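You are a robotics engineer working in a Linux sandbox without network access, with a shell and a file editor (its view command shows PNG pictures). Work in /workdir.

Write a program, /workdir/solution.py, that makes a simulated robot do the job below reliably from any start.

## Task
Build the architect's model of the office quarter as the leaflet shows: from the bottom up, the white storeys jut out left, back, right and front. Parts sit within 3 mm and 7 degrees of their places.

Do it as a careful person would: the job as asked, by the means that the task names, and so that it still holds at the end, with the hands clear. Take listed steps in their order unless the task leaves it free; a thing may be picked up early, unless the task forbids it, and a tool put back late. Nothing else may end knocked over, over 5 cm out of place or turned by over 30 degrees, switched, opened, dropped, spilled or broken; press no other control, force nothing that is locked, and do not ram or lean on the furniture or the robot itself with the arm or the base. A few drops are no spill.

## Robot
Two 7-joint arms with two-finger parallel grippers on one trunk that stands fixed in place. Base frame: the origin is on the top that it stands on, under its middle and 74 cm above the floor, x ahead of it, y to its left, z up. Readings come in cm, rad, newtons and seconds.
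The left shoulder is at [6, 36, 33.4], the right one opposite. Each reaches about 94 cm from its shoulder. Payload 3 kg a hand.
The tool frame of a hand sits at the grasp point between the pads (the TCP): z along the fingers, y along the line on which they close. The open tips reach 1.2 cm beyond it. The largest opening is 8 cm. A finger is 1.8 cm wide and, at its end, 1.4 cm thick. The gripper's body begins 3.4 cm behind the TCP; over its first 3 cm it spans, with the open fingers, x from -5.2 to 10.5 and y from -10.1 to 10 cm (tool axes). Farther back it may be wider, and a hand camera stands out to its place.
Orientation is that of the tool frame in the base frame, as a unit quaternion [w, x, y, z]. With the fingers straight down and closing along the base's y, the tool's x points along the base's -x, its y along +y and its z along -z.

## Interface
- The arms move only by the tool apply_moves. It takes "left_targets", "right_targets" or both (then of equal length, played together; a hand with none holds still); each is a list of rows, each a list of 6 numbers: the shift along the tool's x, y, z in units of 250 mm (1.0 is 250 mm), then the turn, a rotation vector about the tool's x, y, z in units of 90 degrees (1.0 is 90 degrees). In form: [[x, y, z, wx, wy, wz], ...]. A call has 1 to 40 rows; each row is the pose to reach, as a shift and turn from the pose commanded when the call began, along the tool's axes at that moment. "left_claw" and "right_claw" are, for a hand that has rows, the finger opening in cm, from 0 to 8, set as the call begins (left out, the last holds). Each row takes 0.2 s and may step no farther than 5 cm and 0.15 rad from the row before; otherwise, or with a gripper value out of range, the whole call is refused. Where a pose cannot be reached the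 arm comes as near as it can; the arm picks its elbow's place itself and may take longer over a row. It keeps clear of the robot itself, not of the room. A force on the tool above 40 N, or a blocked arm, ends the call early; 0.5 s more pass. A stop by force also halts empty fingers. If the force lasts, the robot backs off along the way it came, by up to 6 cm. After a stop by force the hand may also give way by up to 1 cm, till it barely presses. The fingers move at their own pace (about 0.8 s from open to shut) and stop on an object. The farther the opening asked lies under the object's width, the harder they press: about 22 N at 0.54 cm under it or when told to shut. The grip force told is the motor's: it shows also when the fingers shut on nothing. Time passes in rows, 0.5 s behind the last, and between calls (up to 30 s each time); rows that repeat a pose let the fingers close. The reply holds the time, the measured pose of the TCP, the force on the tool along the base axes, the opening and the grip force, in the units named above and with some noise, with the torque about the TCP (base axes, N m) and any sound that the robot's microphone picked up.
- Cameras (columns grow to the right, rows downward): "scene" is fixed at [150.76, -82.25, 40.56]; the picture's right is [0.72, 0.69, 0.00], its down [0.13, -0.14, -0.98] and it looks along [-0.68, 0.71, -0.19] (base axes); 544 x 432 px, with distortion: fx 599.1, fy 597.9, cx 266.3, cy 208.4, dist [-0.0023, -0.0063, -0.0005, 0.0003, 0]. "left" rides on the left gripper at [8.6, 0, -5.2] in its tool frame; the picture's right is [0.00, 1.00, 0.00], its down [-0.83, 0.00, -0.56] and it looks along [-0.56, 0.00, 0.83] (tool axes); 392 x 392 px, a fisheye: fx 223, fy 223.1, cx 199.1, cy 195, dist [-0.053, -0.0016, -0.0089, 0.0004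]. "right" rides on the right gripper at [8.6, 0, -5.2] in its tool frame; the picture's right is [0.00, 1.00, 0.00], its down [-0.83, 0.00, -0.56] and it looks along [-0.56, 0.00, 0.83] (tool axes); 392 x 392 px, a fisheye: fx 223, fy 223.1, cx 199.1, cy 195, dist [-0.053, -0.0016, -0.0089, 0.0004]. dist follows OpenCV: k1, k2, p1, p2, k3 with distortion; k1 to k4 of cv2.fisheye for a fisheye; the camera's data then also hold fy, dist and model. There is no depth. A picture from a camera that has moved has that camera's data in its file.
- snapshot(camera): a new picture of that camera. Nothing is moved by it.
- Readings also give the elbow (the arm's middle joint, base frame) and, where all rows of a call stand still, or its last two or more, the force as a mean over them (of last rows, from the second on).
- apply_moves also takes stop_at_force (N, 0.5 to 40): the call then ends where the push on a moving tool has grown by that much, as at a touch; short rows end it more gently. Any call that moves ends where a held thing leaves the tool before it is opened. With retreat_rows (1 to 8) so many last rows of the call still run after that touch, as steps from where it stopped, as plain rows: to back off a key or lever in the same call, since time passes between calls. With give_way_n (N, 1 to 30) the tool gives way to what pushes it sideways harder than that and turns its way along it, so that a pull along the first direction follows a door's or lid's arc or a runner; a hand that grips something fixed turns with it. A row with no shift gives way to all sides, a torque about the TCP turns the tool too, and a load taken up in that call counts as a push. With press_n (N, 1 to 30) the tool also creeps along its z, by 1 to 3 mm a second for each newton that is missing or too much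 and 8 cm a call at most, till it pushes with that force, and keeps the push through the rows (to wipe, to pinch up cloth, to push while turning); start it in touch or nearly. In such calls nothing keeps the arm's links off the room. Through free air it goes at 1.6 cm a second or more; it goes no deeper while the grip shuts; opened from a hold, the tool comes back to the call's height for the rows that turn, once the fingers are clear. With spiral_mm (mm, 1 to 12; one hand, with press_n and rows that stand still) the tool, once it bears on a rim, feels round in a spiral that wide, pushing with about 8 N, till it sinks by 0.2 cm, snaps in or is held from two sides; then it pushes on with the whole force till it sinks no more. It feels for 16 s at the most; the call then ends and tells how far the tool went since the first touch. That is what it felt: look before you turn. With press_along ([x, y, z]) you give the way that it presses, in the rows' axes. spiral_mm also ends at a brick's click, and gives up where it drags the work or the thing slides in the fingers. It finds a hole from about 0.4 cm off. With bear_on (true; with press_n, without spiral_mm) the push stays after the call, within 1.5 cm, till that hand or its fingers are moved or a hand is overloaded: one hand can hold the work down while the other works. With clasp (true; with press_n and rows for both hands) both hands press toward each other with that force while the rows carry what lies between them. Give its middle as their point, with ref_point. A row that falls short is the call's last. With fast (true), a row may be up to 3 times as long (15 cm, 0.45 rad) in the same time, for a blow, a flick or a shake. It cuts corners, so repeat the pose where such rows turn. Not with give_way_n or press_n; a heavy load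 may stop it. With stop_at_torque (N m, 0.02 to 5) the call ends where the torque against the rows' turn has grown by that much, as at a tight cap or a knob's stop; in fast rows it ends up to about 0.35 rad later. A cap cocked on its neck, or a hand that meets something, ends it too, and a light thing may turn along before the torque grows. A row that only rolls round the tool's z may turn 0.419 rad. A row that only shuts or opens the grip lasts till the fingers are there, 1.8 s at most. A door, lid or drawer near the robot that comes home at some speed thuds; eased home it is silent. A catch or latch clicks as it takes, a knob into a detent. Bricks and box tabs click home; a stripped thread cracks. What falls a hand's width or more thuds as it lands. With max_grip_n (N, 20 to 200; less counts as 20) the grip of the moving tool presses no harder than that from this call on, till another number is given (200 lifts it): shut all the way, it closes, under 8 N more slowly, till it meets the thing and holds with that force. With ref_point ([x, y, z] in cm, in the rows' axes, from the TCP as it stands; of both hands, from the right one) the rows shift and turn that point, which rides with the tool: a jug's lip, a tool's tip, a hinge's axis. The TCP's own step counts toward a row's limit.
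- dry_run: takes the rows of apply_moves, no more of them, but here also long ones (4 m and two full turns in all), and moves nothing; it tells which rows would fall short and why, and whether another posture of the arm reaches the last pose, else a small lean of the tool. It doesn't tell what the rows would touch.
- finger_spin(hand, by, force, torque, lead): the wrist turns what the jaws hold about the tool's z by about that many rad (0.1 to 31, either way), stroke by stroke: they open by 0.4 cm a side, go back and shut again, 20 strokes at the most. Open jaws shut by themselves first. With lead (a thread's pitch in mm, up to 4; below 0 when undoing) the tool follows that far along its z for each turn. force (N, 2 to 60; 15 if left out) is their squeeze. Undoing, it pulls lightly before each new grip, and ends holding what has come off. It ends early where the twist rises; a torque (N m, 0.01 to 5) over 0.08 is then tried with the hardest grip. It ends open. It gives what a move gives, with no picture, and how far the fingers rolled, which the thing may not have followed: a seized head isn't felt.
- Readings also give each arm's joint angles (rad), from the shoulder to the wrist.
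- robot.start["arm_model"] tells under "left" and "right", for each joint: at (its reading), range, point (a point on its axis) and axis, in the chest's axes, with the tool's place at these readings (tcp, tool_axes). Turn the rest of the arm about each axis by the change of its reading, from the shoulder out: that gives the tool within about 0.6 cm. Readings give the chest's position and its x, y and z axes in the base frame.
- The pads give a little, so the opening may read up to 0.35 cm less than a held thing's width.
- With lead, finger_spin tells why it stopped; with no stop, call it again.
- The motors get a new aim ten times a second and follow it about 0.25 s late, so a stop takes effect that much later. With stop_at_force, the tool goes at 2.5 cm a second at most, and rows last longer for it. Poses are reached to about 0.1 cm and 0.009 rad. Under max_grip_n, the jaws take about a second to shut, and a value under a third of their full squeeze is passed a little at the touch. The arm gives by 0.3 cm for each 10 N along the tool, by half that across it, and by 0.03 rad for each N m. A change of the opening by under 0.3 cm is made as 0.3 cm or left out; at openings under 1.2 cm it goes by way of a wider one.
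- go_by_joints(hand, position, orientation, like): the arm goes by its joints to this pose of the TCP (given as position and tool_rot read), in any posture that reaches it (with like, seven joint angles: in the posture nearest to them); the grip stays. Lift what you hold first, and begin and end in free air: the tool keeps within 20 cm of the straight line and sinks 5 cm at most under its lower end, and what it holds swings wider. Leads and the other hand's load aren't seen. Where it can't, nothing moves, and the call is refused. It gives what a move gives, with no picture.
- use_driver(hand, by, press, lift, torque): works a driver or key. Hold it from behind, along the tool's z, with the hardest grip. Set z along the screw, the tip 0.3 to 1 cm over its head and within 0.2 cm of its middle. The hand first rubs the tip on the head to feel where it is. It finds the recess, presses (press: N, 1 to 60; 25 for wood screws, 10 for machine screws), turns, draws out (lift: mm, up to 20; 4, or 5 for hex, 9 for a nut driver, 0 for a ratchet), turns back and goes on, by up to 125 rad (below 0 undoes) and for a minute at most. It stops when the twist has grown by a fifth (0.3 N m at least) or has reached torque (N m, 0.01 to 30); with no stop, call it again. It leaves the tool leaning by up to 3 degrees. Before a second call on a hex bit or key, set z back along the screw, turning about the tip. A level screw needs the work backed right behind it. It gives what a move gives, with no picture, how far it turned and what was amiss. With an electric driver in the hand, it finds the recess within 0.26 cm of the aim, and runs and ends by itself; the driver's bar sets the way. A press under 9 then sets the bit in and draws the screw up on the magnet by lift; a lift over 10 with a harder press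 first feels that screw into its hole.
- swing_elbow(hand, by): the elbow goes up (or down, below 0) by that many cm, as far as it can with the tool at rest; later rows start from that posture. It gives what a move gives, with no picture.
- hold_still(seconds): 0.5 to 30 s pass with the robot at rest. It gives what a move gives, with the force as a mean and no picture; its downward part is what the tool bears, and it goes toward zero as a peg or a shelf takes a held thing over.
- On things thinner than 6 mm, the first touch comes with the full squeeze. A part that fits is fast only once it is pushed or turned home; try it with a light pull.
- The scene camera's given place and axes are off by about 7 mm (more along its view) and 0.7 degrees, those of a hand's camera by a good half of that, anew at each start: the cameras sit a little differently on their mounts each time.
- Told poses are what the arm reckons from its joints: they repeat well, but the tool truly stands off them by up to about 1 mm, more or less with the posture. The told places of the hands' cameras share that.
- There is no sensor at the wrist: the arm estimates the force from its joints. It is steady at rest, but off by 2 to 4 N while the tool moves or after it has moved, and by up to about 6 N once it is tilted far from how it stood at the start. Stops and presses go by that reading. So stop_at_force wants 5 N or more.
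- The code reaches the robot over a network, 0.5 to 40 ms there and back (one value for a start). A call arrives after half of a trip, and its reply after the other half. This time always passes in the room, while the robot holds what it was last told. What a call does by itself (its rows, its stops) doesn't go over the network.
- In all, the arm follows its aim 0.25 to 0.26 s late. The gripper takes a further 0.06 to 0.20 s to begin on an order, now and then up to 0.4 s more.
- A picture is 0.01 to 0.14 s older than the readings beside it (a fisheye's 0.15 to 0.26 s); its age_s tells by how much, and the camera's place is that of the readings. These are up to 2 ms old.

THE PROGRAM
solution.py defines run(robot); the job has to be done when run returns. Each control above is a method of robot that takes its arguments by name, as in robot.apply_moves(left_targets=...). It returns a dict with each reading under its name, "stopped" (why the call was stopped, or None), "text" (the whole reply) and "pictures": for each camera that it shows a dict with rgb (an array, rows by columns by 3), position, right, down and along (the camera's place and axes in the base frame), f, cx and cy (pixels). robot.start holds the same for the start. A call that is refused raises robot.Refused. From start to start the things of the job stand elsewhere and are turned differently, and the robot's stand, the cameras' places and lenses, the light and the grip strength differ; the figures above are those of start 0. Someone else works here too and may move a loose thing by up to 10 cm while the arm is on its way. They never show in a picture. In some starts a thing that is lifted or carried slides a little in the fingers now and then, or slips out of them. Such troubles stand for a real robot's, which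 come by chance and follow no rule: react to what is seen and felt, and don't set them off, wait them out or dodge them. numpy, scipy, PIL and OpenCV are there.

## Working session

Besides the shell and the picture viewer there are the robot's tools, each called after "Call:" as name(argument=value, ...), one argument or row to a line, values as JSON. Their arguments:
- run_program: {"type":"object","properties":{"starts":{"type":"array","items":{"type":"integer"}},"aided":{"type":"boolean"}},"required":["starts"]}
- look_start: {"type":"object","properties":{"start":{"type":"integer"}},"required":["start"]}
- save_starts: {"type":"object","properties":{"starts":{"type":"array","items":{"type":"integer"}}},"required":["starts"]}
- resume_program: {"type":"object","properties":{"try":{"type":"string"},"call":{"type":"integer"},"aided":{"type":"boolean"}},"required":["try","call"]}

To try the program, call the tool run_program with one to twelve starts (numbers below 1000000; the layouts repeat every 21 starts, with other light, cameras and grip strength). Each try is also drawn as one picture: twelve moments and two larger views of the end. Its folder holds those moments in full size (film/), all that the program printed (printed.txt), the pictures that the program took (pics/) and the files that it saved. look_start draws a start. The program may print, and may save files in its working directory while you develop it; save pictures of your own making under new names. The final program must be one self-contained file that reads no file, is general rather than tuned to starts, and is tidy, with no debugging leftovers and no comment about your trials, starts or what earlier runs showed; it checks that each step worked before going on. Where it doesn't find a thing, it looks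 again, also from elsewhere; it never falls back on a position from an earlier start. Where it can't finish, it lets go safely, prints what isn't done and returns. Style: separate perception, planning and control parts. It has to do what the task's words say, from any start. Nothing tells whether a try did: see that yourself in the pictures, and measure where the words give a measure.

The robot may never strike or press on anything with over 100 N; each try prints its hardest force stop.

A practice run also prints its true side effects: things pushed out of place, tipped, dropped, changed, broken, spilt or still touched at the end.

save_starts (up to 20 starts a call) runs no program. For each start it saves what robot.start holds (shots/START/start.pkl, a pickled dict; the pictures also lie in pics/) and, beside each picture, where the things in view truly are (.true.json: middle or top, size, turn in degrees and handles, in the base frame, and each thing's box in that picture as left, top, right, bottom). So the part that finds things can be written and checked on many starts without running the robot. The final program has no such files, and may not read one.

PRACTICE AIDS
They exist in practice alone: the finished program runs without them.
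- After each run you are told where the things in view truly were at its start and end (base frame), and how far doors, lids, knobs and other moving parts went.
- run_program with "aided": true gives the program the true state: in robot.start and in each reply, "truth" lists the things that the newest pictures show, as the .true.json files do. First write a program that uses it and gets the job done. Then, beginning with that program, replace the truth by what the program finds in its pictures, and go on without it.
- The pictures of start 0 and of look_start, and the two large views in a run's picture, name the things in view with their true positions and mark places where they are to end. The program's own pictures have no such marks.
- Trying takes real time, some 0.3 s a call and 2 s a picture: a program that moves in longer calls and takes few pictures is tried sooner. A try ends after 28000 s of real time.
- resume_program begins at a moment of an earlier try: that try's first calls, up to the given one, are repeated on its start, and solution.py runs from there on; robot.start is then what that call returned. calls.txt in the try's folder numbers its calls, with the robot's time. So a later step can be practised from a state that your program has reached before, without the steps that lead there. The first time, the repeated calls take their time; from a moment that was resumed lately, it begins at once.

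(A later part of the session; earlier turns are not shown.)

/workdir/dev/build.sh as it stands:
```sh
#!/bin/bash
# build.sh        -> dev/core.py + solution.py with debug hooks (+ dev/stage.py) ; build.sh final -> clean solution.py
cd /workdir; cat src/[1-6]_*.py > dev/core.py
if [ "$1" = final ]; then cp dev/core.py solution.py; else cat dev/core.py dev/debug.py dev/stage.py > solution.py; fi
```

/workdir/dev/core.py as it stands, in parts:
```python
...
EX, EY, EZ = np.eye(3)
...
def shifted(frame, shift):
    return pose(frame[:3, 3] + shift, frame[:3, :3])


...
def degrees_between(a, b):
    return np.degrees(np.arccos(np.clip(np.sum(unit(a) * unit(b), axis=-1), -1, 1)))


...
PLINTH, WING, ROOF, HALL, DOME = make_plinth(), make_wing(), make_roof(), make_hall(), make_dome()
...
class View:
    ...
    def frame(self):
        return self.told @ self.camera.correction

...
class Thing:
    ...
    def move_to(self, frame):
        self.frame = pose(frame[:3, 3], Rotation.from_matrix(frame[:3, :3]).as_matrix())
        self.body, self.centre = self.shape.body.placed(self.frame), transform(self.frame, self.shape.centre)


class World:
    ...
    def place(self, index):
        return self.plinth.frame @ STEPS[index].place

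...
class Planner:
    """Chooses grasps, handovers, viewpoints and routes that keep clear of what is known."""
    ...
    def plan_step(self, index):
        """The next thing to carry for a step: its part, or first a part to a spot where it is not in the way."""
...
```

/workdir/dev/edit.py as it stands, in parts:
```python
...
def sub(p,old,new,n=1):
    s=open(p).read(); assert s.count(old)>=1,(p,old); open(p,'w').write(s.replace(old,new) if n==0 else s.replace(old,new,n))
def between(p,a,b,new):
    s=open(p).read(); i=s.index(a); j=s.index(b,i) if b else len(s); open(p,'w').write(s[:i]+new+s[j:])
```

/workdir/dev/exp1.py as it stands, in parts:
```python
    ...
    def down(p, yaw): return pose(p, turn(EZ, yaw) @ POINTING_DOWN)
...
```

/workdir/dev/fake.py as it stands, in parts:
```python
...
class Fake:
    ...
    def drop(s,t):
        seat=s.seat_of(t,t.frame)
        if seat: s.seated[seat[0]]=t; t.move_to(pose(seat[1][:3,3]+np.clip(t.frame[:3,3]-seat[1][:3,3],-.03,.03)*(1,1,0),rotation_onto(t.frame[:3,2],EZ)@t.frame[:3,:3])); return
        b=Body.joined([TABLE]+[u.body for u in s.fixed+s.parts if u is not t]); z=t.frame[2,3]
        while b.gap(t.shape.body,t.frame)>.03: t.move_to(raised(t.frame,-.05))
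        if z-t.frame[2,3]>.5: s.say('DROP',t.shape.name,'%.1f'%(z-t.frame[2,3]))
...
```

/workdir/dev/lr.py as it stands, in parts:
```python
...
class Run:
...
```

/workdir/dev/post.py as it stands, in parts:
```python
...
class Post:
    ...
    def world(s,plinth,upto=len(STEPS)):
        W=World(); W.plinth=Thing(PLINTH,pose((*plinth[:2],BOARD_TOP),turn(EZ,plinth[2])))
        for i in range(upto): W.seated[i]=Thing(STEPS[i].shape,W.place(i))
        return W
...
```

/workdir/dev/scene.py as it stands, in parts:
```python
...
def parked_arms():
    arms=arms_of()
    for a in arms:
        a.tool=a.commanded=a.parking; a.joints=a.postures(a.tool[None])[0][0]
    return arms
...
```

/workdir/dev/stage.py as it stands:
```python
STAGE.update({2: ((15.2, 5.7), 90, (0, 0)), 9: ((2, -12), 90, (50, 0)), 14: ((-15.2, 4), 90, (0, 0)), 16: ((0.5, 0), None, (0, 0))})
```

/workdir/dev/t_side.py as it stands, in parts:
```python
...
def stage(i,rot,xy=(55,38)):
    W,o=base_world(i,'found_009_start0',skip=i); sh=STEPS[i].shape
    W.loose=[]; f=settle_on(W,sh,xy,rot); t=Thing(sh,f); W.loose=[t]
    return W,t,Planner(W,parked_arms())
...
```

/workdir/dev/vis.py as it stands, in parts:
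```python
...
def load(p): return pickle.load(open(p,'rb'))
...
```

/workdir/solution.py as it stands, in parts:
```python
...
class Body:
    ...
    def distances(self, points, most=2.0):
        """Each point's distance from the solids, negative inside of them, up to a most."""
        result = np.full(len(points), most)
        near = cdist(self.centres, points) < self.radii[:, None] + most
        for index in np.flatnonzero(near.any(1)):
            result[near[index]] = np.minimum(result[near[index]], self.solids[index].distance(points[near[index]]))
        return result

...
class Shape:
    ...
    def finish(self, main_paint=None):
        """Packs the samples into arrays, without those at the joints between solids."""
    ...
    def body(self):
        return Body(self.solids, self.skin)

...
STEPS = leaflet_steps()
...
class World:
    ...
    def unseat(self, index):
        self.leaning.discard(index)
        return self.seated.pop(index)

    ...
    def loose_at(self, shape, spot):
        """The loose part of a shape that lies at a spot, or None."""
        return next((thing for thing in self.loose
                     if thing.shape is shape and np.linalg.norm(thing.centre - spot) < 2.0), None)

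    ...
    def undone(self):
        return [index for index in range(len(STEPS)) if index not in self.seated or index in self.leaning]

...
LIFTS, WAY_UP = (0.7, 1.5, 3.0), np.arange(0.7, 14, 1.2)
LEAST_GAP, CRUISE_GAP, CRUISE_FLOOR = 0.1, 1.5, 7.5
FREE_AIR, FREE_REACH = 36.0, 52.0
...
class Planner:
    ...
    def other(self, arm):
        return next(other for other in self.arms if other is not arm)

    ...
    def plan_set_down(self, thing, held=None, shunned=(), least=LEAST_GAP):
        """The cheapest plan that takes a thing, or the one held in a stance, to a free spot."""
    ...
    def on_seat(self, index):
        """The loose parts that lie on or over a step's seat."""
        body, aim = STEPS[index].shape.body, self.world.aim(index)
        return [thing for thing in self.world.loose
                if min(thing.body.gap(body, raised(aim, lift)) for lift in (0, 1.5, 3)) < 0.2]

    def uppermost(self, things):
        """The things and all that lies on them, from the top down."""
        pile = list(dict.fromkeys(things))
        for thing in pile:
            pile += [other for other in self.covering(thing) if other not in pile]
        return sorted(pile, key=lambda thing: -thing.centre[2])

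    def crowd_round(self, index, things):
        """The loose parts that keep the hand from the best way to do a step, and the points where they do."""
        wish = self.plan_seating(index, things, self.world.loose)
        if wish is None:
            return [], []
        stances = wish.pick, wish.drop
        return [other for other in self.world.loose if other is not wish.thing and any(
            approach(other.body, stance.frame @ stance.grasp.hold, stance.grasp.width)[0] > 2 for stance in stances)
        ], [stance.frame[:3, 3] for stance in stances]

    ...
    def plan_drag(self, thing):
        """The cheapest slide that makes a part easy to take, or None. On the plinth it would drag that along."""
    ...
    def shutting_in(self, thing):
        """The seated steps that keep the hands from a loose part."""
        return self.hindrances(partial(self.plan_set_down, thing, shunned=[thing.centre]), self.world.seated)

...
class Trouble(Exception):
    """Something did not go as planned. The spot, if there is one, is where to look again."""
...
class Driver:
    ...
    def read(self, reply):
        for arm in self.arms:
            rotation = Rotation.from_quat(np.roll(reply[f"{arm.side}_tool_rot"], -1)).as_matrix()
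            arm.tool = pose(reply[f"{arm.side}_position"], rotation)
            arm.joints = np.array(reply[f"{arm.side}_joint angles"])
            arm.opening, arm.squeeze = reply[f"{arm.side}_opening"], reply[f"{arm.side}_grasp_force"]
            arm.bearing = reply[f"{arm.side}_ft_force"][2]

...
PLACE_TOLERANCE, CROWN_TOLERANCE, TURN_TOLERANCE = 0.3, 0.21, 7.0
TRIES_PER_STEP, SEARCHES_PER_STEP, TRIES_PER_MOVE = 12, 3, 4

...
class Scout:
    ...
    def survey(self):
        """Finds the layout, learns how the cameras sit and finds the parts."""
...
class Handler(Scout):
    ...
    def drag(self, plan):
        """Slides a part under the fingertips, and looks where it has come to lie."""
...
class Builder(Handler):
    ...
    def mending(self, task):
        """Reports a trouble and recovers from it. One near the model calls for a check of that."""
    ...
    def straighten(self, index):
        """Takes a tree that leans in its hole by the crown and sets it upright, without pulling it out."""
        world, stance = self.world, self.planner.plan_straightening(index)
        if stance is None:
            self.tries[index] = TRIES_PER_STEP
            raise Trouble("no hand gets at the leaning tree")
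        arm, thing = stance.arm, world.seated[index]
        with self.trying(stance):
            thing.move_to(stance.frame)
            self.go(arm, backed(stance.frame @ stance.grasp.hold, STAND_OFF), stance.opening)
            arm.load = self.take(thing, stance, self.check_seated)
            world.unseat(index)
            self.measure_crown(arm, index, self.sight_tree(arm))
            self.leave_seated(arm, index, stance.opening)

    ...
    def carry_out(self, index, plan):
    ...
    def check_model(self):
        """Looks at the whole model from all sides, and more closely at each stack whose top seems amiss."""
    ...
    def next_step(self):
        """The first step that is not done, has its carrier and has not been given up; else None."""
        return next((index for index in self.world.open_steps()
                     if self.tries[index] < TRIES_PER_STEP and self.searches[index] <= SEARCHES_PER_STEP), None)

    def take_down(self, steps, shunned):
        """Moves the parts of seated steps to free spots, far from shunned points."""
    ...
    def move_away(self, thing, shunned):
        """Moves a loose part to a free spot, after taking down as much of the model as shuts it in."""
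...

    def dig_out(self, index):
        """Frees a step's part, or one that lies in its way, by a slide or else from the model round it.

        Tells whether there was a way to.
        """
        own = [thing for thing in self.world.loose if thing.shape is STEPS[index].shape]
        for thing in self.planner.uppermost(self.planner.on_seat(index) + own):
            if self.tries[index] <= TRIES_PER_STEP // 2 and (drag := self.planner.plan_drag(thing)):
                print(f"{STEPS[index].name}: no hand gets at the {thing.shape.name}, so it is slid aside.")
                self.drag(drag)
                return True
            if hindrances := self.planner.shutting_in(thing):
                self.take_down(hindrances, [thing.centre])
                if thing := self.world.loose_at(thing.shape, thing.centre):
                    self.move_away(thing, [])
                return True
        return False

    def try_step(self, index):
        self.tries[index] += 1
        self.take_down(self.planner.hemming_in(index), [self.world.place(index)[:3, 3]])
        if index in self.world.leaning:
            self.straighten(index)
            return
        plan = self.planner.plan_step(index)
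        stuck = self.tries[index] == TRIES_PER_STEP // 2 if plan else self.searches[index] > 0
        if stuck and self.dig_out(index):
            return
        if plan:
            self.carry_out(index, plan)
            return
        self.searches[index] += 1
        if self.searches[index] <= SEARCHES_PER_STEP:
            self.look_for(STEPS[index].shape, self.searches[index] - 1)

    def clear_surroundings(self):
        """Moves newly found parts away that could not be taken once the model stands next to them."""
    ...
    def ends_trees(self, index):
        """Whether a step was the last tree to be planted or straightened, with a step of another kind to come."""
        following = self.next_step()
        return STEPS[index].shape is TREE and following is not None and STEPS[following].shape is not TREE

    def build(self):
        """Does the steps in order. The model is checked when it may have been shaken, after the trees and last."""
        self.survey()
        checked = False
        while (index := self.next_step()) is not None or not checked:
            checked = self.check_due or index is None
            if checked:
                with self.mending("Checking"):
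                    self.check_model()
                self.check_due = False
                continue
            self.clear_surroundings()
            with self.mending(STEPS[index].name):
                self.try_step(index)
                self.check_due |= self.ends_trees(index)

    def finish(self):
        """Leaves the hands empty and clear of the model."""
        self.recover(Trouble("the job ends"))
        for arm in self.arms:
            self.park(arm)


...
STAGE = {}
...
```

```bash
cd /workdir; cat src/5_control.py; cat dev/debug.py; cat dev/edit.py; cat dev/scene.py
```

```text
# ======================================================================================
# Control
# ======================================================================================

TOUCH_FORCE, PRESS_FORCE = 8.0, 20.0
SQUEEZE = 1.0
GIVE_PER_NEWTON = 0.03


class Trouble(Exception):
    """Something did not go as planned. The spot, if there is one, is where to look again."""

    def __init__(self, text, spot=None):
        super().__init__(text)
        self.spot = spot


class Moved(Trouble):
    """A thing is not where it was."""


class Missed(Trouble):
    """A hand did not get hold of a part."""


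class NoWay(Trouble):
    """A hand has no clear way to its goal."""


class Driver:
    """Moves the arms and keeps their readings."""

    def __init__(self, robot):
        self.robot = robot
        start = robot.start
        chest = pose(start["chest position"], np.array(start["chest axes"]).T)
        self.arms = [Arm(side, start["arm_model"][side], chest) for side in ("left", "right")]
        self.read(start)
        for arm in self.arms:
            arm.commanded = arm.tool

    def read(self, reply):
        for arm in self.arms:
            rotation = Rotation.from_quat(np.roll(reply[f"{arm.side}_tool_rot"], -1)).as_matrix()
            arm.tool = pose(reply[f"{arm.side}_position"], rotation)
            arm.joints = np.array(reply[f"{arm.side}_joint angles"])
            arm.opening, arm.squeeze = reply[f"{arm.side}_opening"], reply[f"{arm.side}_grasp_force"]
            arm.bearing = reply[f"{arm.side}_ft_force"][2]

    def picture(self, arm):
        return View(self.robot.snapshot(camera=arm.side)["pictures"][arm.side], arm.camera, arm.tool, arm.opening)

    @staticmethod
    def grips(arm, width):
        return arm.squeeze > 5 and max(width - 0.6, 0.08) < arm.opening < width + 0.4

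    def check_loads(self):
        for arm in self.arms:
            if arm.load and not self.grips(arm, arm.load.grasp.width):
                name, spot, arm.load = arm.load.thing.shape.name, arm.load_frame[:3, 3], None
                raise Trouble(f"the {name} slipped out of the fingers", spot)

    def command(self, name, **arguments):
        """Makes a call and takes in its readings. Returns why it was stopped, or None."""
        try:
            reply = getattr(self.robot, name)(**arguments)
        except self.robot.Refused as refusal:
            raise Trouble(f"a move was refused: {refusal}") from refusal
        self.read(reply)
        return reply["stopped"]

    def play(self, arm, tools, opening=None, **options):
        """Runs through tool poses, in as few calls as may be. Returns why it was stopped, or None.

        Rows count from the pose last commanded, which is reckoned from both the rows and the readings.
        """
        if opening is not None:
            options[f"{arm.side}_claw"] = float(np.clip(opening, 0, 8))
        while tools:
            steps = inverse(arm.commanded) @ np.array(tools[:40])
            spins = Rotation.from_matrix(steps[:, :3, :3]).as_rotvec()
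            count = np.argmax(np.r_[np.linalg.norm(spins, axis=1) > 2.6, True])
            rows = np.c_[steps[:, :3, 3] / 25, spins / (np.pi / 2)][:count].round(7)
            stopped = self.command("apply_moves", **{f"{arm.side}_targets": rows.tolist()}, **options)
            short = twist_between(arm.tool, tools[count - 1])
            arm.commanded = arm.tool if stopped else twisted(arm.tool, 0.65 * short, arm.tool[:3, 3])
            if not stopped and (np.linalg.norm(short[:3]) > 0.8 or np.linalg.norm(short[3:]) > 0.05):
                stopped = "the arm fell short"
                arm.commanded = tools[count - 1] if arm.bearing > TOUCH_FORCE else arm.tool
            self.check_loads()
            if stopped:
                return stopped
            tools = tools[count:]
        return None

    def travel(self, arm, tools, opening=None):
        """Follows tool poses through free air and comes to rest."""
        stopped = self.play(arm, tools + (tools[-1:] or [arm.tool]) * 2, opening)
        if stopped:
            raise Trouble(f"the {arm.side} arm did not get through: {stopped}", arm.tool[:3, 3])

    @staticmethod
    def line(start, goal, stride):
        twist = twist_between(start, goal)
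        count = int(np.ceil(max(np.linalg.norm(twist[:3]) / stride, np.linalg.norm(twist[3:]) / 0.05, 1)))
        return [twisted(start, twist * (row + 1) / count, start[:3, 3]) for row in range(count)]

    def glide(self, arm, goal, stride=1.0):
        """Goes straight and slowly to a tool pose, where nothing is expected in the way."""
        self.travel(arm, self.line(arm.commanded, goal, stride))

    def feel(self, arm, goal, stride, force=TOUCH_FORCE):
        """Goes straight towards a tool pose. Tells whether a touch ended that."""
        return bool(self.play(arm, self.line(arm.commanded, goal, stride) + [goal] * 2, stop_at_force=force))

    def feel_round(self, arm, force):
        """Presses straight down and feels round in a spiral for a hole."""
        self.play(arm, [arm.commanded] * 2, press_n=force, spiral_mm=4, press_along=(-EZ @ arm.tool[:3, :3]).tolist())

    def wipe(self, arm, shift):
        """Moves the fingertips level by a shift while they bear on what they touch, unless that sticks."""
        start = raised(arm.commanded, -GIVE_PER_NEWTON * max(TOUCH_FORCE - arm.bearing, 0))
        self.play(arm, [start] * 3)
        self.feel(arm, shifted(start, shift), 0.5, PRESS_FORCE)

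    def relieve(self, arm, lift=0.0):
        """Raises the hand till it no longer bears on its load, and by a lift more."""
        rise = np.clip(GIVE_PER_NEWTON * arm.bearing, 0, 0.8) + lift
        if rise > 0.1:
            goal = raised(arm.commanded, rise)
            self.play(arm, self.line(arm.commanded, goal, 0.2) + [goal] * 2)
            arm.commanded = arm.tool

    def raise_elbow(self, arm):
        """Takes up the posture with the elbow on top, at the same tool pose."""
        orientation = np.roll(Rotation.from_matrix(arm.tool[:3, :3]).as_quat(), 1)
        with contextlib.suppress(Trouble):
            self.command("go_by_joints", hand=arm.side, position=arm.tool[:3, 3].tolist(),
                         orientation=orientation.tolist(),
                         like=arm.postures(arm.tool[None])[0][0].tolist())
        arm.commanded = arm.tool
        self.check_loads()

    def set_opening(self, arm, opening):
        self.play(arm, [arm.commanded] * 2, opening)

    def close_on(self, arm, width):
        """Closes the fingers on a thing of a width. Tells whether they hold it."""
        self.set_opening(arm, width - SQUEEZE)
        if not self.grips(arm, width):
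            self.command("hold_still", seconds=1.0)
        return self.grips(arm, width)

    def release(self, arm, opening):
        arm.load = None
        self.set_opening(arm, opening)
        if arm.opening < opening - 0.3:
            self.command("hold_still", seconds=1.0)




# ---------------- DEBUG ----------------
import pickle, time, traceback, sys
np.set_printoptions(precision=2, suppress=True, linewidth=200)
DBG = dict(n=0, calls=0, truth=None, t0=time.time(), log=None, builder=None)
def log(*a):
    DBG['log'].write('[%d c%d p%d] ' % (time.time() - DBG['t0'], DBG['calls'], DBG['n']) + ' '.join(str(x) for x in a) + '\n'); DBG['log'].flush()
def fs(f):
    return '%s lean %.1f yaw %.1f' % (f[:3, 3], degrees_between(f[:3, 2], EZ), heading(f[:3, 0]))
def vs_truth(shape, frame):
    T = [t for t in DBG['truth'] or [] if shape.name in t['name']]
    if not T: return ''
    c = transform(frame, shape.centre); t = min(T, key=lambda t: np.linalg.norm(c - t['centre']))
    d = c - t['centre']
    if np.linalg.norm(d) > 3: return 'truth far'
    per = 360 / (shape.symmetry or 1e9)
    return 'truth d %s tilt %s/%.1f dyaw %.1f' % (d, t['tilt'], degrees_between(frame[:3, 2], EZ), (heading(frame[:3, 0]) - t['yaw'] + per / 2) % per - per / 2)
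class Spy:
    def __init__(s, r): s.r = r; s.start = r.start; s.Refused = r.Refused
    def __getattr__(s, k):
        def f(**kw):
            DBG['calls'] += 1
            if DBG['calls'] > 2600 or time.time() - DBG['t0'] > 9000: raise RuntimeError('debug limit')
            rep = getattr(s.r, k)(**kw)
            if k == 'snapshot':
                DBG['truth'] = rep.get('truth'); DBG['pic'] = rep['pictures'][kw['camera']]
            else:
                DBG['reply'] = rep
                if rep.get('stopped'): log('   stopped:', rep['stopped'][:60], '..', rep['stopped'][-90:])
            return rep
        return f
def wrap(cls, name, after=None, before=None):
    old = getattr(cls, name) if cls else globals()[name]
    def new(*a, **k):
        if before: before(*a, **k)
        t = time.process_time(); r = old(*a, **k)
        if after: after(r, time.process_time() - t, *a, **k)
        return r
    if cls: setattr(cls, name, new)
    else: globals()[name] = new
def world_state(w):
    return dict(board=w.board and w.board.frame, leaflet=w.leaflet and w.leaflet.frame, plinth=w.plinth and w.plinth.frame,
                loose=[(t.shape.name, t.frame, t.score) for t in w.loose], seated={i: t.frame for i, t in w.seated.items()})
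def _pic(v, dt, drv, arm):
    b = DBG['builder']; v.number = DBG['n']
    pickle.dump(dict(pic=DBG['pic'], truth=DBG['truth'], side=arm.side, tool=arm.tool, opening=arm.opening, joints=arm.joints, correction=arm.camera.correction, white=arm.camera.white, cams={a.side: (a.camera.correction, a.camera.white) for a in b.arms},
                     world=world_state(b.world), caller=[f.name for f in traceback.extract_stack()[-12:-2] if f.name != 'new'], call=DBG['calls'],
                     arms={a.side: dict(tool=a.tool, joints=a.joints, opening=a.opening, load=a.load and (a.load.thing.shape.name, a.load.grasp.hold, a.load.grasp.width)) for a in b.arms}),
                open('v%03d.pkl' % DBG['n'], 'wb'))
    DBG['n'] += 1
wrap(Driver, 'picture', _pic)
wrap(None, 'scan', lambda r, dt, shape, *a: log('scan', shape.name, '%.2f' % r.score, fs(r.frame), '%.1fs' % dt))
wrap(World, 'calibrate', lambda r, dt, w, v: log('calibrated', fs(w.plinth.frame), [twist_between(np.eye(4), a.camera.correction) * (1, 1, 1, 57, 57, 57) for a in DBG['builder'].arms]))
wrap(World, 'track_layout', lambda r, dt, w, v: log('layout', fs(w.board.frame), fs(w.leaflet.frame)))
wrap(Search, 'find', lambda r, dt, s, shape, n: log('find', shape.name, '%.1fs' % dt, *['\n      %.2f %s %s' % (x.score, fs(x.frame), vs_truth(shape, x.frame)) for x in r]))
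wrap(Builder, 'look_closer', lambda r, dt, b, shape, f, n: f and n and log('look_closer', *['\n      %.2f %s %s' % (x.score, fs(x.frame), vs_truth(shape, x.frame)) for x in b.world.loose if x.shape is shape]))
def ss(s):
    t = s.frame @ s.grasp.hold
    return '%s c%.1f tcp %s lean %.0f yaw %.0f w%.1f o%s hold %s' % (s.arm.side, s.cost, t[:3, 3], degrees_between(t[:3, 2], -EZ), tool_yaw(t[:3, :3]), s.grasp.width, s.opening, s.grasp.hold[:3, 3])
def _plan(p, dt, *a, **k):
    if p is None: return log('PLAN none %.1fs' % dt)
    log('PLAN %s cost %.1f seats %s %.1fs\n      pick %s\n      drop %s' % (p.thing.shape.name, p.cost, p.seats, dt, ss(p.pick), ss(p.drop)), *['\n      meet ' + ss(s) for s in p.meeting or ()])
wrap(Planner, 'plan_step', _plan, lambda p, i: log('==== step', i, STEPS[i].name))
wrap(Planner, 'plan_set_down', lambda p, dt, *a, **k: DBG.get('quiet') or _plan(p, dt))
wrap(Planner, 'hindrances', lambda r, dt, *a: (DBG.update(quiet=False), dt > .3 and log('HINDRANCES', r, '%.0fs' % dt)), lambda *a: DBG.update(quiet=True))
wrap(Planner, 'plan_drag', lambda d, dt, p, t: log('DRAG', t.shape.name, fs(t.frame), '%.0fs' % dt, d and '%.1f %s shift %s tool %s lean %.0f yaw %.0f' % (d.cost, d.arm.side, d.shift, d.tool[:3, 3], degrees_between(d.tool[:3, 2], -EZ), tool_yaw(d.tool[:3, :3]))))
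wrap(Builder, 'look_again', lambda r, dt, b, spot: log('LOOKED', np.array(spot), '%.0fs' % dt, 'missing', [s.name for s in b.missing()], *['\n      %s %.2f %s %s' % (x.shape.name, x.score, fs(x.frame), vs_truth(x.shape, x.frame)) for x in b.world.loose if np.linalg.norm((x.centre - spot)[:2]) < 14 and x not in b.vetted]))
wrap(Planner, 'plan_rescue', lambda r, dt, p, t: (r or dt > 1.5) and log('RESCUE', t.shape.name, bool(r), '%.1fs' % dt))
wrap(Planner, 'route', lambda r, dt, p, arm, goal, *a: (r is None or dt > 2) and log('route', arm.side, r and len(r), '%.1fs' % dt, goal[:3, 3]))
def _track(r, dt, w, thing, views, *a):
    log('  track', thing.shape.name, 'score %.2f (was %.2f) seen %.0f' % (r.score, thing.score, r.seen), 'moved', twist_between(thing.frame, r.frame, thing.shape.centre) * (1, 1, 1, 57, 57, 57), vs_truth(thing.shape, r.frame))
wrap(World, 'track', _track)
def _fit(r, dt, shape, *a, **k):
    if shape is PLINTH: DBG['plinth'] = r
wrap(None, 'fit', _fit)
wrap(World, 'track_plinth', lambda r, dt, w, *a: log('  plinth', r, '%.2f seen %.0f' % (DBG['plinth'].score, DBG['plinth'].seen), fs(w.plinth.frame)))
def _held(r, dt, shape, expected, view, *a):
    t = twist_between(expected, r.frame, shape.centre); R = view.tool[:3, :3]
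    log('  held', shape.name, 'score %.2f' % r.score, 'moved(tool)', t[:3] @ R, t[3:] @ R * 57, vs_truth(shape, r.frame))
wrap(None, 'measure_held', _held)
wrap(Builder, 'check_offered', lambda r, dt, b, thing, st, views: log('  offered', twist_between(b.planner.other(st.arm).load_frame, thing.frame, thing.shape.centre) * (1, 1, 1, 57, 57, 57), vs_truth(thing.shape, thing.frame)))
wrap(Driver, 'close_on', lambda r, dt, d, arm, w: log('  closed', r, arm.opening, arm.squeeze))
def _feel(r, dt, d, arm, goal, *a):
    rep = DBG['reply']
    log('  feel', r, 'left to go', goal[:3, 3] - arm.tool[:3, 3], 'F', np.array(rep[arm.side + '_ft_force']), arm.load and ('load ' + fs(arm.load_frame)) or '')
wrap(Driver, 'feel', _feel)
wrap(Builder, 'lower', lambda r, dt, b, arm, i, g, f: log('  lower %.2f' % r, 'spiral' * f))
wrap(Builder, 'is_home', lambda r, dt, b, arm, i: log('  stands_home', r, b.off_aim(arm, i), '%.1f' % degrees_between(arm.load_frame[:3, 2], EZ)))
wrap(Driver, 'relieve', lambda r, dt, d, arm, *a: log('  relieved', a, 'F %.1f' % arm.bearing))
wrap(Builder, 'unwind', before=lambda b, arm: log('UNWIND', arm.side, arm.tool[:3, 3], arm.joints))
wrap(Driver, 'raise_elbow', lambda r, dt, d, arm: log('  elbow', arm.side, arm.joints))
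wrap(Builder, 'inspect', before=lambda b, i, *a: log('INSPECT', STEPS[i].name))
wrap(Builder, 'check_model', before=lambda b: log('==== check_model'))
wrap(Builder, 'straighten', before=lambda b, i: log('==== straighten', STEPS[i].name))
wrap(Planner, 'plan_straightening', lambda r, dt, p, i: log('  stance %.1fs' % dt, r and ss(r)))
wrap(Builder, 'measure_crown', lambda r, dt, b, arm, i, v: log('  crown off', -b.off_aim(arm, i)))
wrap(Driver, 'release', before=lambda d, arm, o: arm.load and arm.load.thing.shape is TREE and log('  release crown at', transform(inverse(DBG['builder'].world.plinth.frame) @ arm.load_frame, TREE.anchor), 'F', np.array(DBG['reply'][arm.side + '_ft_force'])))
wrap(Builder, 'refit', lambda r, dt, b, i, v: log('  confirm', STEPS[i].name, r, np.array(b.world.misfit(i, b.world.seated[i].frame))))
wrap(None, 'locate_near', lambda r, dt, shape, *a: log('  located %.2f %.0fs' % (r.score, dt), fs(r.frame), vs_truth(shape, r.frame)))
wrap(Builder, 'recover', before=lambda b, t: log('TROUBLE', t, t.spot))
wrap(Builder, '__init__', lambda r, dt, b, robot: DBG.update(builder=b))
STAGE = {}
_seat = Builder.seat
def _staged(b, index, stance):
    """Lets go of the load over a spot in the plinth's frame (or, with None, over a free spot), once for a step."""
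    if index not in STAGE:
        return _seat(b, index, stance)
    xy, yaw, tilt = STAGE.pop(index); arm = stance.arm; shape = arm.load.thing.shape; P = b.world.plinth.frame
    if xy is None:
        site = b.planner.free_spots(arm.load.thing, [], LEAST_GAP, arm); spot = transform(site.frames[0], shape.centre); xy = transform(inverse(P), spot)[:2]
    obstacles = b.planner.obstacles(); body = arm.moving_body(min(8, arm.opening + 1.5))
    for h in np.arange(1.5, 24, 0.75):
        for spin in ([yaw, yaw + 180] if yaw is not None else range(0, 360, 45)):
            for S in shape.symmetries[::3 if shape.is_round else 1]:
                R = P[:3, :3] @ turn(EZ, spin) @ Rotation.from_rotvec(np.radians([*tilt, 0])).as_matrix() @ S[:3, :3]
                c = np.r_[transform(P, (*xy, 0))[:2], h]; tool = pose(c - R @ shape.centre, R) @ arm.load.grasp.hold
                if degrees_between(tool[:3, 2], -EZ) < 92 and obstacles.gap(body, tool) > .3 and np.isfinite(arm.strain(tool[None], obstacles)[0]):
                    try: b.go(arm, tool)
                    except NoWay: continue
                    log('STAGED', shape.name, c); print('[staged %s at %s]' % (STEPS[index].name, c))
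                    b.driver.release(arm, min(8, arm.opening + 1.5)); b.driver.command('hold_still', seconds=1.0); b.withdraw(arm)
                    raise Trouble('staged drop', c)
    log('staging failed'); return _seat(b, index, stance)
Builder.seat = _staged
_run = run
def run(robot):
    DBG['log'] = open('log.txt', 'w'); DBG['t0'] = time.time()
    try:
        _run(Spy(robot))
    except Exception:
        log(traceback.format_exc()); print(traceback.format_exc()[-600:])
    log('end'); print('%.0f s, %d calls, %d pictures' % (time.time() - DBG['t0'], DBG['calls'], DBG['n']))
K='/workdir/src/2_kit.py'; P='/workdir/src/4_planning.py'; J='/workdir/src/6_job.py'; V='/workdir/src/3_perception.py'; C='/workdir/src/5_control.py'; G='/workdir/src/1_geometry.py'; D='/workdir/dev/debug.py'
def sub(p,old,new,n=1):
    s=open(p).read(); assert s.count(old)>=1,(p,old); open(p,'w').write(s.replace(old,new) if n==0 else s.replace(old,new,n))
def between(p,a,b,new):
    s=open(p).read(); i=s.index(a); j=s.index(b,i) if b else len(s); open(p,'w').write(s[:i]+new+s[j:])
from lr import *
def base_world(upto,name='found_009_start0',skip=None):
    """World with the first steps seated and the other parts where they start; skip: a step whose part is left out."""
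    f=pickle.load(open(f'/workdir/dev/{name}.pkl','rb'))
    W=World(); W.board,W.leaflet,W.plinth=Thing(BOARD,f['board']),Thing(LEAFLET,f['leaflet']),Thing(PLINTH,f['plinth'])
    W.loose=[Thing(SH[a],fr,sc) for a,fr,sc in f['loose']]; origin=None
    for i in range(upto+(skip is not None)):
        t=next((t for t in W.loose if t.shape is STEPS[i].shape),None)
        if t: W.loose.remove(t)
        if i<upto: W.seated[i]=Thing(STEPS[i].shape,W.place(i))
        else: origin=t
    return W,origin
def parked_arms():
    arms=arms_of()
    for a in arms:
        a.tool=a.commanded=a.parking; a.joints=a.postures(a.tool[None])[0][0]
    return arms
if __name__=='__main__':
    W,o=base_world(2,skip=2)
    print('plinth',W.plinth.frame[:3,3],heading(W.plinth.frame[:3,0]),'board',W.board.frame[:3,3],'leaflet',W.leaflet.frame[:3,3],heading(W.leaflet.frame[:3,0]))
    for t in W.loose+[o]: print(t.shape.name,t.centre.round(1))
    W.loose.append(Thing(ROOF,pose((43.3,30.3,BOARD_TOP),turn(EZ,-10))))
    P=Planner(W,parked_arms()); t=time.time(); p=P.plan_step(2); print(p and (p.cost,p.thing.shape.name,p.seats),time.time()-t)
    W.seated.pop(1); p=P.plan_set_down(W.loose[-1]); print('without upper floor',p and p.cost)
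```

```bash
cd /workdir; sed -n '/^class Body/,$p' src/1_geometry.py; cat dev/t_mc2.py; cat dev/t_att.py; nproc
```

```text
class Body:
    """Some solids, with points on their skin."""

    def __init__(self, solids, skin=np.zeros((0, 3))):
        self.solids, self.skin = solids, skin
        self.centres = np.array([solid.centre for solid in solids]).reshape(-1, 3)
        self.radii = np.array([solid.radius for solid in solids])

    @classmethod
    def wrapped(cls, solids, spacing):
        return cls(solids, np.unique(np.vstack([solid.skin(spacing) for solid in solids]).round(2), axis=0))

    @classmethod
    def joined(cls, bodies):
        return cls([solid for body in bodies for solid in body.solids], np.vstack([body.skin for body in bodies]))

    def placed(self, frame):
        return Body([solid.placed(frame) for solid in self.solids], transform(frame, self.skin))

    def distances(self, points, most=2.0):
        """Each point's distance from the solids, negative inside of them, up to a most."""
        result = np.full(len(points), most)
        near = cdist(self.centres, points) < self.radii[:, None] + most
        for index in np.flatnonzero(near.any(1)):
            result[near[index]] = np.minimum(result[near[index]], self.solids[index].distance(points[near[index]]))
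        return result

    def gap(self, other, frame):
        """The distance to another body that stands at a frame."""
        return min(self.distances(transform(frame, other.skin)).min(initial=2.0),
                   other.distances(transform(inverse(frame), self.skin)).min(initial=2.0))


TABLE = Body([Solid.box((-200, -200, -20), (200, 200, 0))])


"""t_mc2.py SEED N: drops near the model, followed through all remedies."""
from t_mc import *
def free(W,P,t,shun=()):
    out=[]
    for i in P.shutting_in(t):
        if i in W.seated:
            x=W.unseat(i); W.loose.append(x); out+=free(W,P,x,[*shun,t.centre])+[str(i)]
    p=P.plan_set_down(t,shunned=[*shun,t.centre])
    if p is None: return out+['FAIL '+t.shape.name]
    t.move_to(p.drop.frame); t.moves+=1; return out
def solve(name,i,f):
    W,t,P=setup(name,i,f); W.loose=[x for x in W.loose if x is t or x.shape is not t.shape]; out=[]
    for _ in range(5):
        p=P.plan_step(i)
        if p and p.seats: return out+['seat %.0f'%p.cost]
        if p: p.thing.move_to(p.drop.frame); p.thing.moves+=1; out.append('move' if p.thing is t else 'other'); continue
        d=P.plan_drag(t)
        if d: t.move_to(shifted(t.frame,d.shift)); out.append('DRAG %.0f'%np.linalg.norm(d.shift)); continue
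        r=free(W,P,t); return out+['DOWN',r]
    return out+['FAIL loop']
if __name__=='__main__':
    rng=np.random.default_rng(int(sys.argv[1])); out=[]
    for n in range(int(sys.argv[2])):
        name,i,f,rn,u=sample(rng,True); t0=time.time(); r=solve(name,i,f)
        print(n,name[-7:],i,STEPS[i].name,rn,transform(f,STEPS[i].shape.centre).round(1),'|',*r,'%.0fs'%(time.time()-t0),flush=True)
        out.append((name,i,f,rn,u,'none' if 'FAIL' in str(r) else 'ok')); pickle.dump(out,open('/tmp/mc%s.pkl'%sys.argv[1],'wb'))
from t_side import *
def rests(shape):
    """Stable resting rotations, from the convex hull."""
    h=ConvexHull(shape.corners); out=[]; com=shape.anchor if shape is not TREE else np.array([0,0,3.3])
    if shape is DOME: com=np.array([0,0,1.25])
    eq=np.unique(h.equations.round(3),axis=0)
    for e in eq:
        n=unit(e[:3]); pts=shape.corners[np.abs(shape.corners@n+e[3])<.01]; R=rotation_onto(n,-EZ)
        q=(pts@R.T)[:,:2]; c=(R@com)[:2]
        try: hh=ConvexHull(q)
        except Exception: continue
        m=-(hh.equations[:,:2]@c+hh.equations[:,2]).max()
        if m>.1 and not any(any(degrees_between(S[:3,:3]@n,n2)<13 for S in shape.symmetries) for n2,_ in out): out.append((n,R))
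    return out
if __name__=='__main__':
  for i in (0,1,2,3,4,5,10,11,13,15,16)[int(sys.argv[1])::2]:
    sh=STEPS[i].shape
    for n,R in rests(sh):
        if n[2]<-.99: continue
        W,t,P=stage(i,turn(EZ,35)@R,(55,38) if i<10 else (55,-14)); t0=time.time(); out=[]
        for _ in range(3):
            p=P.plan_step(i)
            if p is None: out.append('NONE'); break
            if p.seats: out.append('%s %.1f'%('handover' if p.meeting else 'direct',p.cost)); break
            out.append('move(%.0f)'%degrees_between(p.drop.frame[:3,2],EZ)); t.move_to(p.drop.frame); t.moves+=1
        print(i,STEPS[i].name,'down',n.round(2),out,'%.0fs'%(time.time()-t0),flush=True)
2
```

```bash
cd /workdir/dev; cat > /tmp/e1.py <<'EOF'
from edit import *
sub(P,'''    def crowd_round(self, index, things):''','''    def neighbours(self, things):
        """The other loose parts that lie close to one of the things, from the top down."""
        return self.uppermost(other for other in self.world.loose if other not in things and any(
            other.body.distances(thing.body.skin, ELBOW_ROOM).min() < ELBOW_ROOM for thing in things))

    def crowd_round(self, index, things):''')
sub(P,'''LEAST_GAP, CRUISE_GAP, CRUISE_FLOOR = 0.1, 1.5, 7.5''','''LEAST_GAP, CRUISE_GAP, CRUISE_FLOOR, ELBOW_ROOM = 0.1, 1.5, 7.5, 4.5''')
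between(J,'''    def dig_out(self, index):''','''    def try_step(self, index):''','''    def dig_out(self, index):
        """Frees a step's part, or one in its way: by a slide, from its neighbours or from the model round it.

        Tells whether there was a way to.
        """
        planner = self.planner
        own = [thing for thing in self.world.loose if thing.shape is STEPS[index].shape]
        needed = planner.uppermost(planner.on_seat(index) + own)
        neighbours, spots = planner.neighbours(needed), [thing.centre for thing in needed]
        for thing in needed if self.tries[index] <= TRIES_PER_STEP // 2 else ():
            if drag := planner.plan_drag(thing):
                print(f"{STEPS[index].name}: no hand gets at the {thing.shape.name}, so it is slid aside.")
                self.drag(drag)
                return True
        for thing in neighbours:
            if plan := planner.plan_set_down(thing, shunned=spots):
                self.carry_out(None, plan)
                return True
        for thing in needed + neighbours:
            if hindrances := planner.shutting_in(thing):
                self.take_down(hindrances, spots)
                if thing := self.world.loose_at(thing.shape, thing.centre):
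                    self.move_away(thing, spots)
                return True
        return False

''')
sub(J,'''        if stance is None:
            self.tries[index] = TRIES_PER_STEP
            raise Trouble("no hand gets at the leaning tree")
''','''        if stance is None:
            world.loose.append(world.unseat(index))
            raise Trouble("the leaning tree cannot be set upright, so it has to be planted anew")
''')
between(J,'''    def build(self):''','''    def finish(self):''','''    def work_through(self):
        """Does the steps in order. The model is checked when it may have been shaken, after the trees and last."""
        checked = False
        while (index := self.next_step()) is not None or not checked:
            checked = self.check_due or index is None
            if checked:
                with self.mending("Checking"):
                    self.check_model()
                self.check_due = False
                continue
            self.clear_surroundings()
            with self.mending(STEPS[index].name):
                self.try_step(index)
                self.check_due |= self.ends_trees(index)

    def build(self):
        """Surveys the table and does the steps; those that had to be given up get a second round."""
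        self.survey()
        for _ in range(ROUNDS):
            if self.world.undone():
                self.tries, self.searches = Counter(), Counter()
                self.work_through()

''')
sub(J,'''TRIES_PER_STEP, SEARCHES_PER_STEP, TRIES_PER_MOVE = 12, 3, 4''','''ROUNDS, TRIES_PER_STEP, SEARCHES_PER_STEP, TRIES_PER_MOVE = 2, 12, 3, 4''')
EOF
python3 /tmp/e1.py; cd ..; bash dev/build.sh; python3 -c "
import ast;ast.parse(open('/workdir/solution.py').read())"; ls runs | tail; cat runs/023*1029*/printed.txt runs/023*1030*/printed.txt
```

```text
022_start1030
022_start1031
022_start1032
022_start1033
022_start1034
022_start1035
022_start1036
022_start1037
023_start1029
023_start1030
[staged solar roof at [43.33 27.99  7.5 ]]
solar roof: staged drop.
solar roof: no hand gets at the solar roof, so it is slid aside.
[staged tree 4 at [60.98 14.78  4.5 ]]
tree 4: staged drop.
[staged storey jutting front at [44.99 -2.38  9.75]]
storey jutting front: staged drop.
storey jutting front: no hand gets at the storey, so it is slid aside.
[staged tower top at [48.98 13.3  14.25]]
tower top: staged drop.
tree 1: it leans in its hole.
tree 1: no hand gets at the leaning tree.
tree 1: it is in the way and comes off for a while.
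Moving the tree: the tree did not stay where it was put.
footbridge: it is in the way and comes off for a while.
dome: it is in the way and comes off for a while.
solar roof: it is in the way and comes off for a while.
Moving the solar roof: the solar roof slipped out of the fingers.
dome: the dome is not where it was.
roof garden: it is in the way and comes off for a while.
storey jutting front: it is in the way and comes off for a while.
storey jutting right: it is in the way and comes off for a while.
Not done: tree 1.
2416 s, 1045 calls, 297 pictures
solar roof: the solar roof slipped out of the fingers.
round hall: the round hall slipped out of the fingers.
[staged tree 4 at [61.07 14.85  6.  ]]
tree 4: staged drop.
tree 4: it leans in its hole.
tree 4: it leans in its hole.
[staged storey jutting front at [45.04 -2.31 10.5 ]]
storey jutting front: staged drop.
Not done: storey jutting front, roof garden, tower top, spire.
1540 s, 784 calls, 241 picturesTraceback (most recent call last):
  File "/tmp/e1.py", line 1, in <module>
    from edit import *
ModuleNotFoundError: No module named 'edit'
```

```bash
cd /workdir/dev; PYTHONPATH=. python3 /tmp/e1.py; cd ..; bash dev/build.sh; python3 -c "
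import ast;ast.parse(open('/workdir/solution.py').read())"; cat dev/lr.py; cat dev/t_mc.py | head -60; ls runs/023_start1030 | head -5; grep -n "==== step 14" runs/023_start1030/log.txt
```

```text
from data import *
SH={s.name:s for s in KIT}
class R: pass
def arms_of(s=0):
    r=R(); r.start=pickle.load(open(f'/workdir/shots/{s}/start.pkl','rb')); return Driver(r).arms
class Run:
    def __init__(s,d,cal=-1):
        s.d=d if d[0]=='/' else '/workdir/runs/'+d; s.P=[pickle.load(open(f,'rb')) for f in sorted(glob.glob(s.d+'/v*.pkl'))]
        s.cams={'left':Camera(),'right':Camera()}
        for p in s.P:
            s.cams[p['side']].correction=p['correction']; s.cams[p['side']].white=p['white']
            for k,(c,w) in p.get('cams',{}).items(): s.cams[k].correction,s.cams[k].white=c,w
    def view(s,n):
        p=s.P[n]; v=View(p['pic'],s.cams[p['side']],p['tool'],p['opening']); v.pic=p['pic']; v.truth=p['truth']; v.n=n; return v
    def world(s,n):
        w=s.P[n]['world']; W=World()
        W.board,W.leaflet,W.plinth=Thing(BOARD,w['board']),Thing(LEAFLET,w['leaflet']),Thing(PLINTH,w['plinth'])
        W.loose=[Thing(SH[a],f,sc) for a,f,sc in w['loose']]; W.seated={i:Thing(STEPS[i].shape,f) for i,f in w['seated'].items()}
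        return W
    def planner(s,n):
        W=s.world(n); arms=arms_of()
        for a in arms:
            q=s.P[n]['arms'][a.side]; a.tool,a.joints,a.opening=q['tool'],q['joints'],q['opening']; a.camera=s.cams[a.side]
            if q["load"]: g=Grasp(SH[q["load"][0]],*q["load"][1:]); a.load=Load(Thing(SH[q["load"][0]],a.tool@inverse(q["load"][1])),g,g)
        return W,arms,Planner(W,arms)
    def show(s,ns,k=2,box=None,cols=3,wn=None):
        ims=[]
        for n in ns:
            W=s.world(wn if wn is not None else min(n+1,len(s.P)-1)); it=[(t.shape,t.frame) for t in W.loose+list(W.seated.values())+[W.plinth]]
            for q in s.P[n]['arms'].values():
                if q['load']: it.append((SH[q['load'][0]],q['tool']@inverse(q['load'][1])))
            im=overlay(s.view(n),it,k,box); cv2.putText(im,str(n),(3,14),0,.5,(255,255,255)); ims.append(im)
        vis.sheet(ims,cols)
"""t_mc.py SEED N: drops along the carry, and whether a plan exists."""
from scene import *
NAMES=['found_009_start0','found_009_start1','found_009_start10']
def settle_on(W,shape,xy,rot):
    obst=Body.joined([TABLE]+[t.body for t in W.things])
    f=pose((*xy,0),rot); f=shifted(f,np.r_[xy,0]-transform(f,shape.centre)); f=raised(f,-transform(f,shape.skin)[:,2].min())
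    for h,base in ((BOARD_TOP+PLINTH_TOP,W.plinth),(BOARD_TOP,W.board),(0,None)):
        if base is not None and base.body.solids[0].distance(np.array([[*xy,h-.3]]))[0]>-.25: continue
        g=raised(f,h+.02)
        return raised(g,-.02) if obst.gap(shape.body,g)>-.03 and g[0,3]<73 else None
def sample(rng,near=False):
    while True:
        name=NAMES[rng.integers(3)]; i=int(rng.integers(len(STEPS))); shape=STEPS[i].shape
        W,o=base_world(i,name,skip=i)
        if o is None: continue
        u=rng.uniform(.3,1) if near else rng.uniform(0,1)
        for _ in range(30):
            xy=(o.centre+(W.place(i)[:3,3]-o.centre)*u)[:2]+rng.normal(0,4,2)
            k=rng.random()
            if shape.is_peg: rest,rn=turn(EX,-101 if shape is TREE else 84)@np.eye(3),'lying'
            elif k<.55 or shape is DOME: rest,rn=np.eye(3),'up'
            elif k<.85: rest,rn=turn(EX,90),'side'
            else: rest,rn=(turn(EX,180),'down') if shape in (ROOF,TOP,BRIDGE) else (np.eye(3),'up')
            if shape is TREE: rest=turn(EX,73)
            f=settle_on(W,shape,xy,turn(EZ,rng.uniform(0,360))@rest)
            if f is not None: return name,i,f,rn,u
def setup(name,i,f):
    W,o=base_world(i,name,skip=i); t=Thing(STEPS[i].shape,f); W.loose.append(t)
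    return W,t,Planner(W,parked_arms())
if __name__=='__main__':
    rng=np.random.default_rng(int(sys.argv[1])); out=[]
    for n in range(int(sys.argv[2])):
        name,i,f,rn,u=sample(rng)
        # the dropped part must be the one that is used, when it is needed at the latest
        W,t,P=setup(name,i,f); W.loose=[x for x in W.loose if x is t or x.shape is not t.shape]
        t0=time.time(); p=P.plan_step(i)
        res='none' if p is None else 'seat' if p.seats else 'move' if p.thing is t else 'other'
        print(n,name[-7:],i,STEPS[i].name,rn,'u %.2f'%u,t.centre.round(1),res,p and round(p.cost,1),'%.0fs'%(time.time()-t0),flush=True)
        out.append((name,i,f,rn,u,res)); pickle.dump(out,open('/tmp/mc%s.pkl'%sys.argv[1],'wb'))
calls.txt
film
film.png
log.txt
pics
655:[1267 c644 p186] ==== step 14 storey jutting front
693:[1328 c677 p195] ==== step 14 storey jutting front
707:[1361 c687 p199] ==== step 14 storey jutting front
729:[1434 c731 p218] ==== step 14 storey jutting front
750:[1505 c773 p237] ==== step 14 storey jutting front
```

```bash
cd /workdir/dev; cat > t_dig.py <<'EOF'
from scene import *
r=Run(sys.argv[1]); n=int(sys.argv[2]); i=int(sys.argv[3]); W=r.world(n); P=Planner(W,parked_arms())
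for t in W.loose: print(t.shape.name,t.centre.round(1),fs if 0 else round(degrees_between(t.frame[:3,2],EZ)))
for _ in range(6):
    t0=time.time(); p=P.plan_step(i)
    if p and p.seats: print('seat',p.cost); break
    if p: print('move',p.thing.shape.name); p.thing.move_to(p.drop.frame); p.thing.moves+=1; continue
    own=[t for t in W.loose if t.shape is STEPS[i].shape]; needed=P.uppermost(P.on_seat(i)+own); nb=P.neighbours(needed)
    print('needed',[t.shape.name for t in needed],'nb',[t.shape.name for t in nb])
    d=next(filter(None,map(P.plan_drag,needed)),None)
    if d: print('drag',d.thing.shape.name,d.shift); d.thing.move_to(shifted(d.thing.frame,d.shift)); continue
    p=next(filter(None,(P.plan_set_down(t,shunned=[x.centre for x in needed]) for t in nb)),None)
    if p: print('move nb',p.thing.shape.name,p.drop.frame[:3,3]); p.thing.move_to(p.drop.frame); p.thing.moves+=1; continue
    print([ (t.shape.name,P.shutting_in(t)) for t in needed+nb]); break
EOF
time python3 t_dig.py 023_start1030 236 14
```

```text
tower top [ 33.6 -15.6   1.2] 0
roof garden [47.1 -8.3  2.1] 1
spire [61.   0.3  1.7] 90
storey [45.2 -2.4  2.5] 0
needed ['storey'] nb ['roof garden']
move nb roof garden [ 52.003 -17.137   0.9  ]
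needed ['storey'] nb []
drag storey [-5.658 -5.655  0.   ]
seat 1.5292261095358715
real	0m29.881s
user	0m29.966s
sys	0m0.100s
```

```bash
cd /workdir; ls runs/023_start1029/pics | head -5; cat runs/023_start1029/pics/000_scene.json 2>/dev/null | head -c 600; echo; head -3 runs/023_start1029/calls.txt | cut -c1-300; python3 -c "
import pickle
s=pickle.load(open('shots/0/start.pkl','rb')); print({k:v for k,v in s['pictures']['scene'].items() if k!='rgb'})"; sed -n '/^STEPS/,/^$/p' src/2_kit.py; sed -n '/^def plan_steps/,/^$/p' src/2_kit.py; cd dev; python3 -c "
from core import *
for i,s in enumerate(STEPS): print(i,s.name,s.place[:3,3].round(1),s.carrier)
print(PLINTH.corners.max(0))"
```

```text
000_left.json
000_left.png
000_right.json
000_right.png
000_scene.json
{"position": [112.85, -60.7, 56.0], "right": [0.8188, 0.574, 0.0], "down": [0.2574, -0.3672, -0.8938], "along": [-0.5131, 0.7319, -0.4485], "f": 566.2, "cx": 266.3, "cy": 208.4, "fy": 565.0, "dist": [-0.0023, -0.0063, -0.0005, 0.0003, 0], "model": "radial", "age_s": 0.027}
1 1.1 s apply_moves
2 3.0 s apply_moves
3 7.0 s apply_moves
{'position': array([150.76, -82.25,  40.56]), 'right': array([0.7236, 0.6902, 0.    ]), 'down': array([ 0.1302, -0.1365, -0.982 ]), 'along': array([-0.6778,  0.7106, -0.1887]), 'f': 599.1, 'cx': 266.3, 'cy': 208.4, 'fy': 597.9, 'dist': array([-0.0023, -0.0063, -0.0005,  0.0003,  0.    ]), 'model': 'radial', 'age_s': 0.064}
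STEPS = leaflet_steps()

0 lower wing floor [6.8 6.  1.8] None
1 upper wing floor [6.8 6.  3.8] 0
2 solar roof [6.8 6.  5.8] 1
3 round hall [ 7.8 -5.5  1.8] None
4 dome [ 7.8 -5.5  4. ] 3
5 footbridge [ 0.  -5.   0.7] None
6 tree 1 [7.  0.4 0.7] None
7 tree 2 [-10.   -7.4   0.7] None
8 tree 3 [-10.   -3.4   0.7] None
9 tree 4 [-5.8 -7.4  0.7] None
10 lobby block [-6.   3.5  1.8] None
11 storey jutting left [-6.   3.5  4. ] 10
12 storey jutting back [-6.   3.5  6.4] 11
13 storey jutting right [-6.   3.5  8.8] 12
14 storey jutting front [-6.   3.5 11.2] 13
15 roof garden [-6.   3.5 13.6] 14
16 tower top [-6.   3.5 15.2] 15
17 spire [-6.   3.5 16.7] 16
[12.   9.5  2.5]
```

```bash
cd /workdir; cat runs/023_start1030/pics/000_scene.json | head -c 60; echo; cp dev/stage.py dev/stage_023.py; cat > dev/stage.py <<'EOF'
_run2 = run
def run(robot):
    p = np.array(robot.start['pictures']['scene']['position'])
    rng = np.random.default_rng(int(np.abs(p).sum() * 100))
    if min(np.abs(p - q).max() for q in KNOWN) < 0.02:
        STAGE.update({2: ((15.2, 5.7), 90, (0, 0)), 9: ((2, -12), 90, (50, 0)), 14: ((-15.2, 4), 90, (0, 0)), 16: ((0.5, 0), None, (0, 0))})
    else:
        steps = rng.choice([0, 1, 2, 3, 4, 5, 8, 10, 11, 13, 15, 16, 17], 4, replace=False)
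        for i in steps[:3]:
            STAGE[int(i)] = (None, None, [(80, 0), (0, 80), (-80, 0), (0, -80)][rng.integers(4)])
        STAGE[int(steps[3])] = (tuple(rng.uniform((-14, -12), (14, 12)).round(1)), None, (0, 0))
    print('[stage]', STAGE)
    _run2(robot)
EOF
python3 - <<'EOF'
import json
k=[json.load(open(f'/workdir/runs/023_start{s}/pics/000_scene.json'))['position'] for s in (1029,1030)]
open('/workdir/dev/stage.py','a').write('KNOWN = %r\n'%k)
EOF
bash dev/build.sh; tail -3 solution.py
```

```text
{"position": [80.66, 20.54, 110.46], "right": [-0.3661, 0.93
    print('[stage]', STAGE)
    _run2(robot)
KNOWN = [[112.85, -60.7, 56.0], [80.66, 20.54, 110.46]]
```

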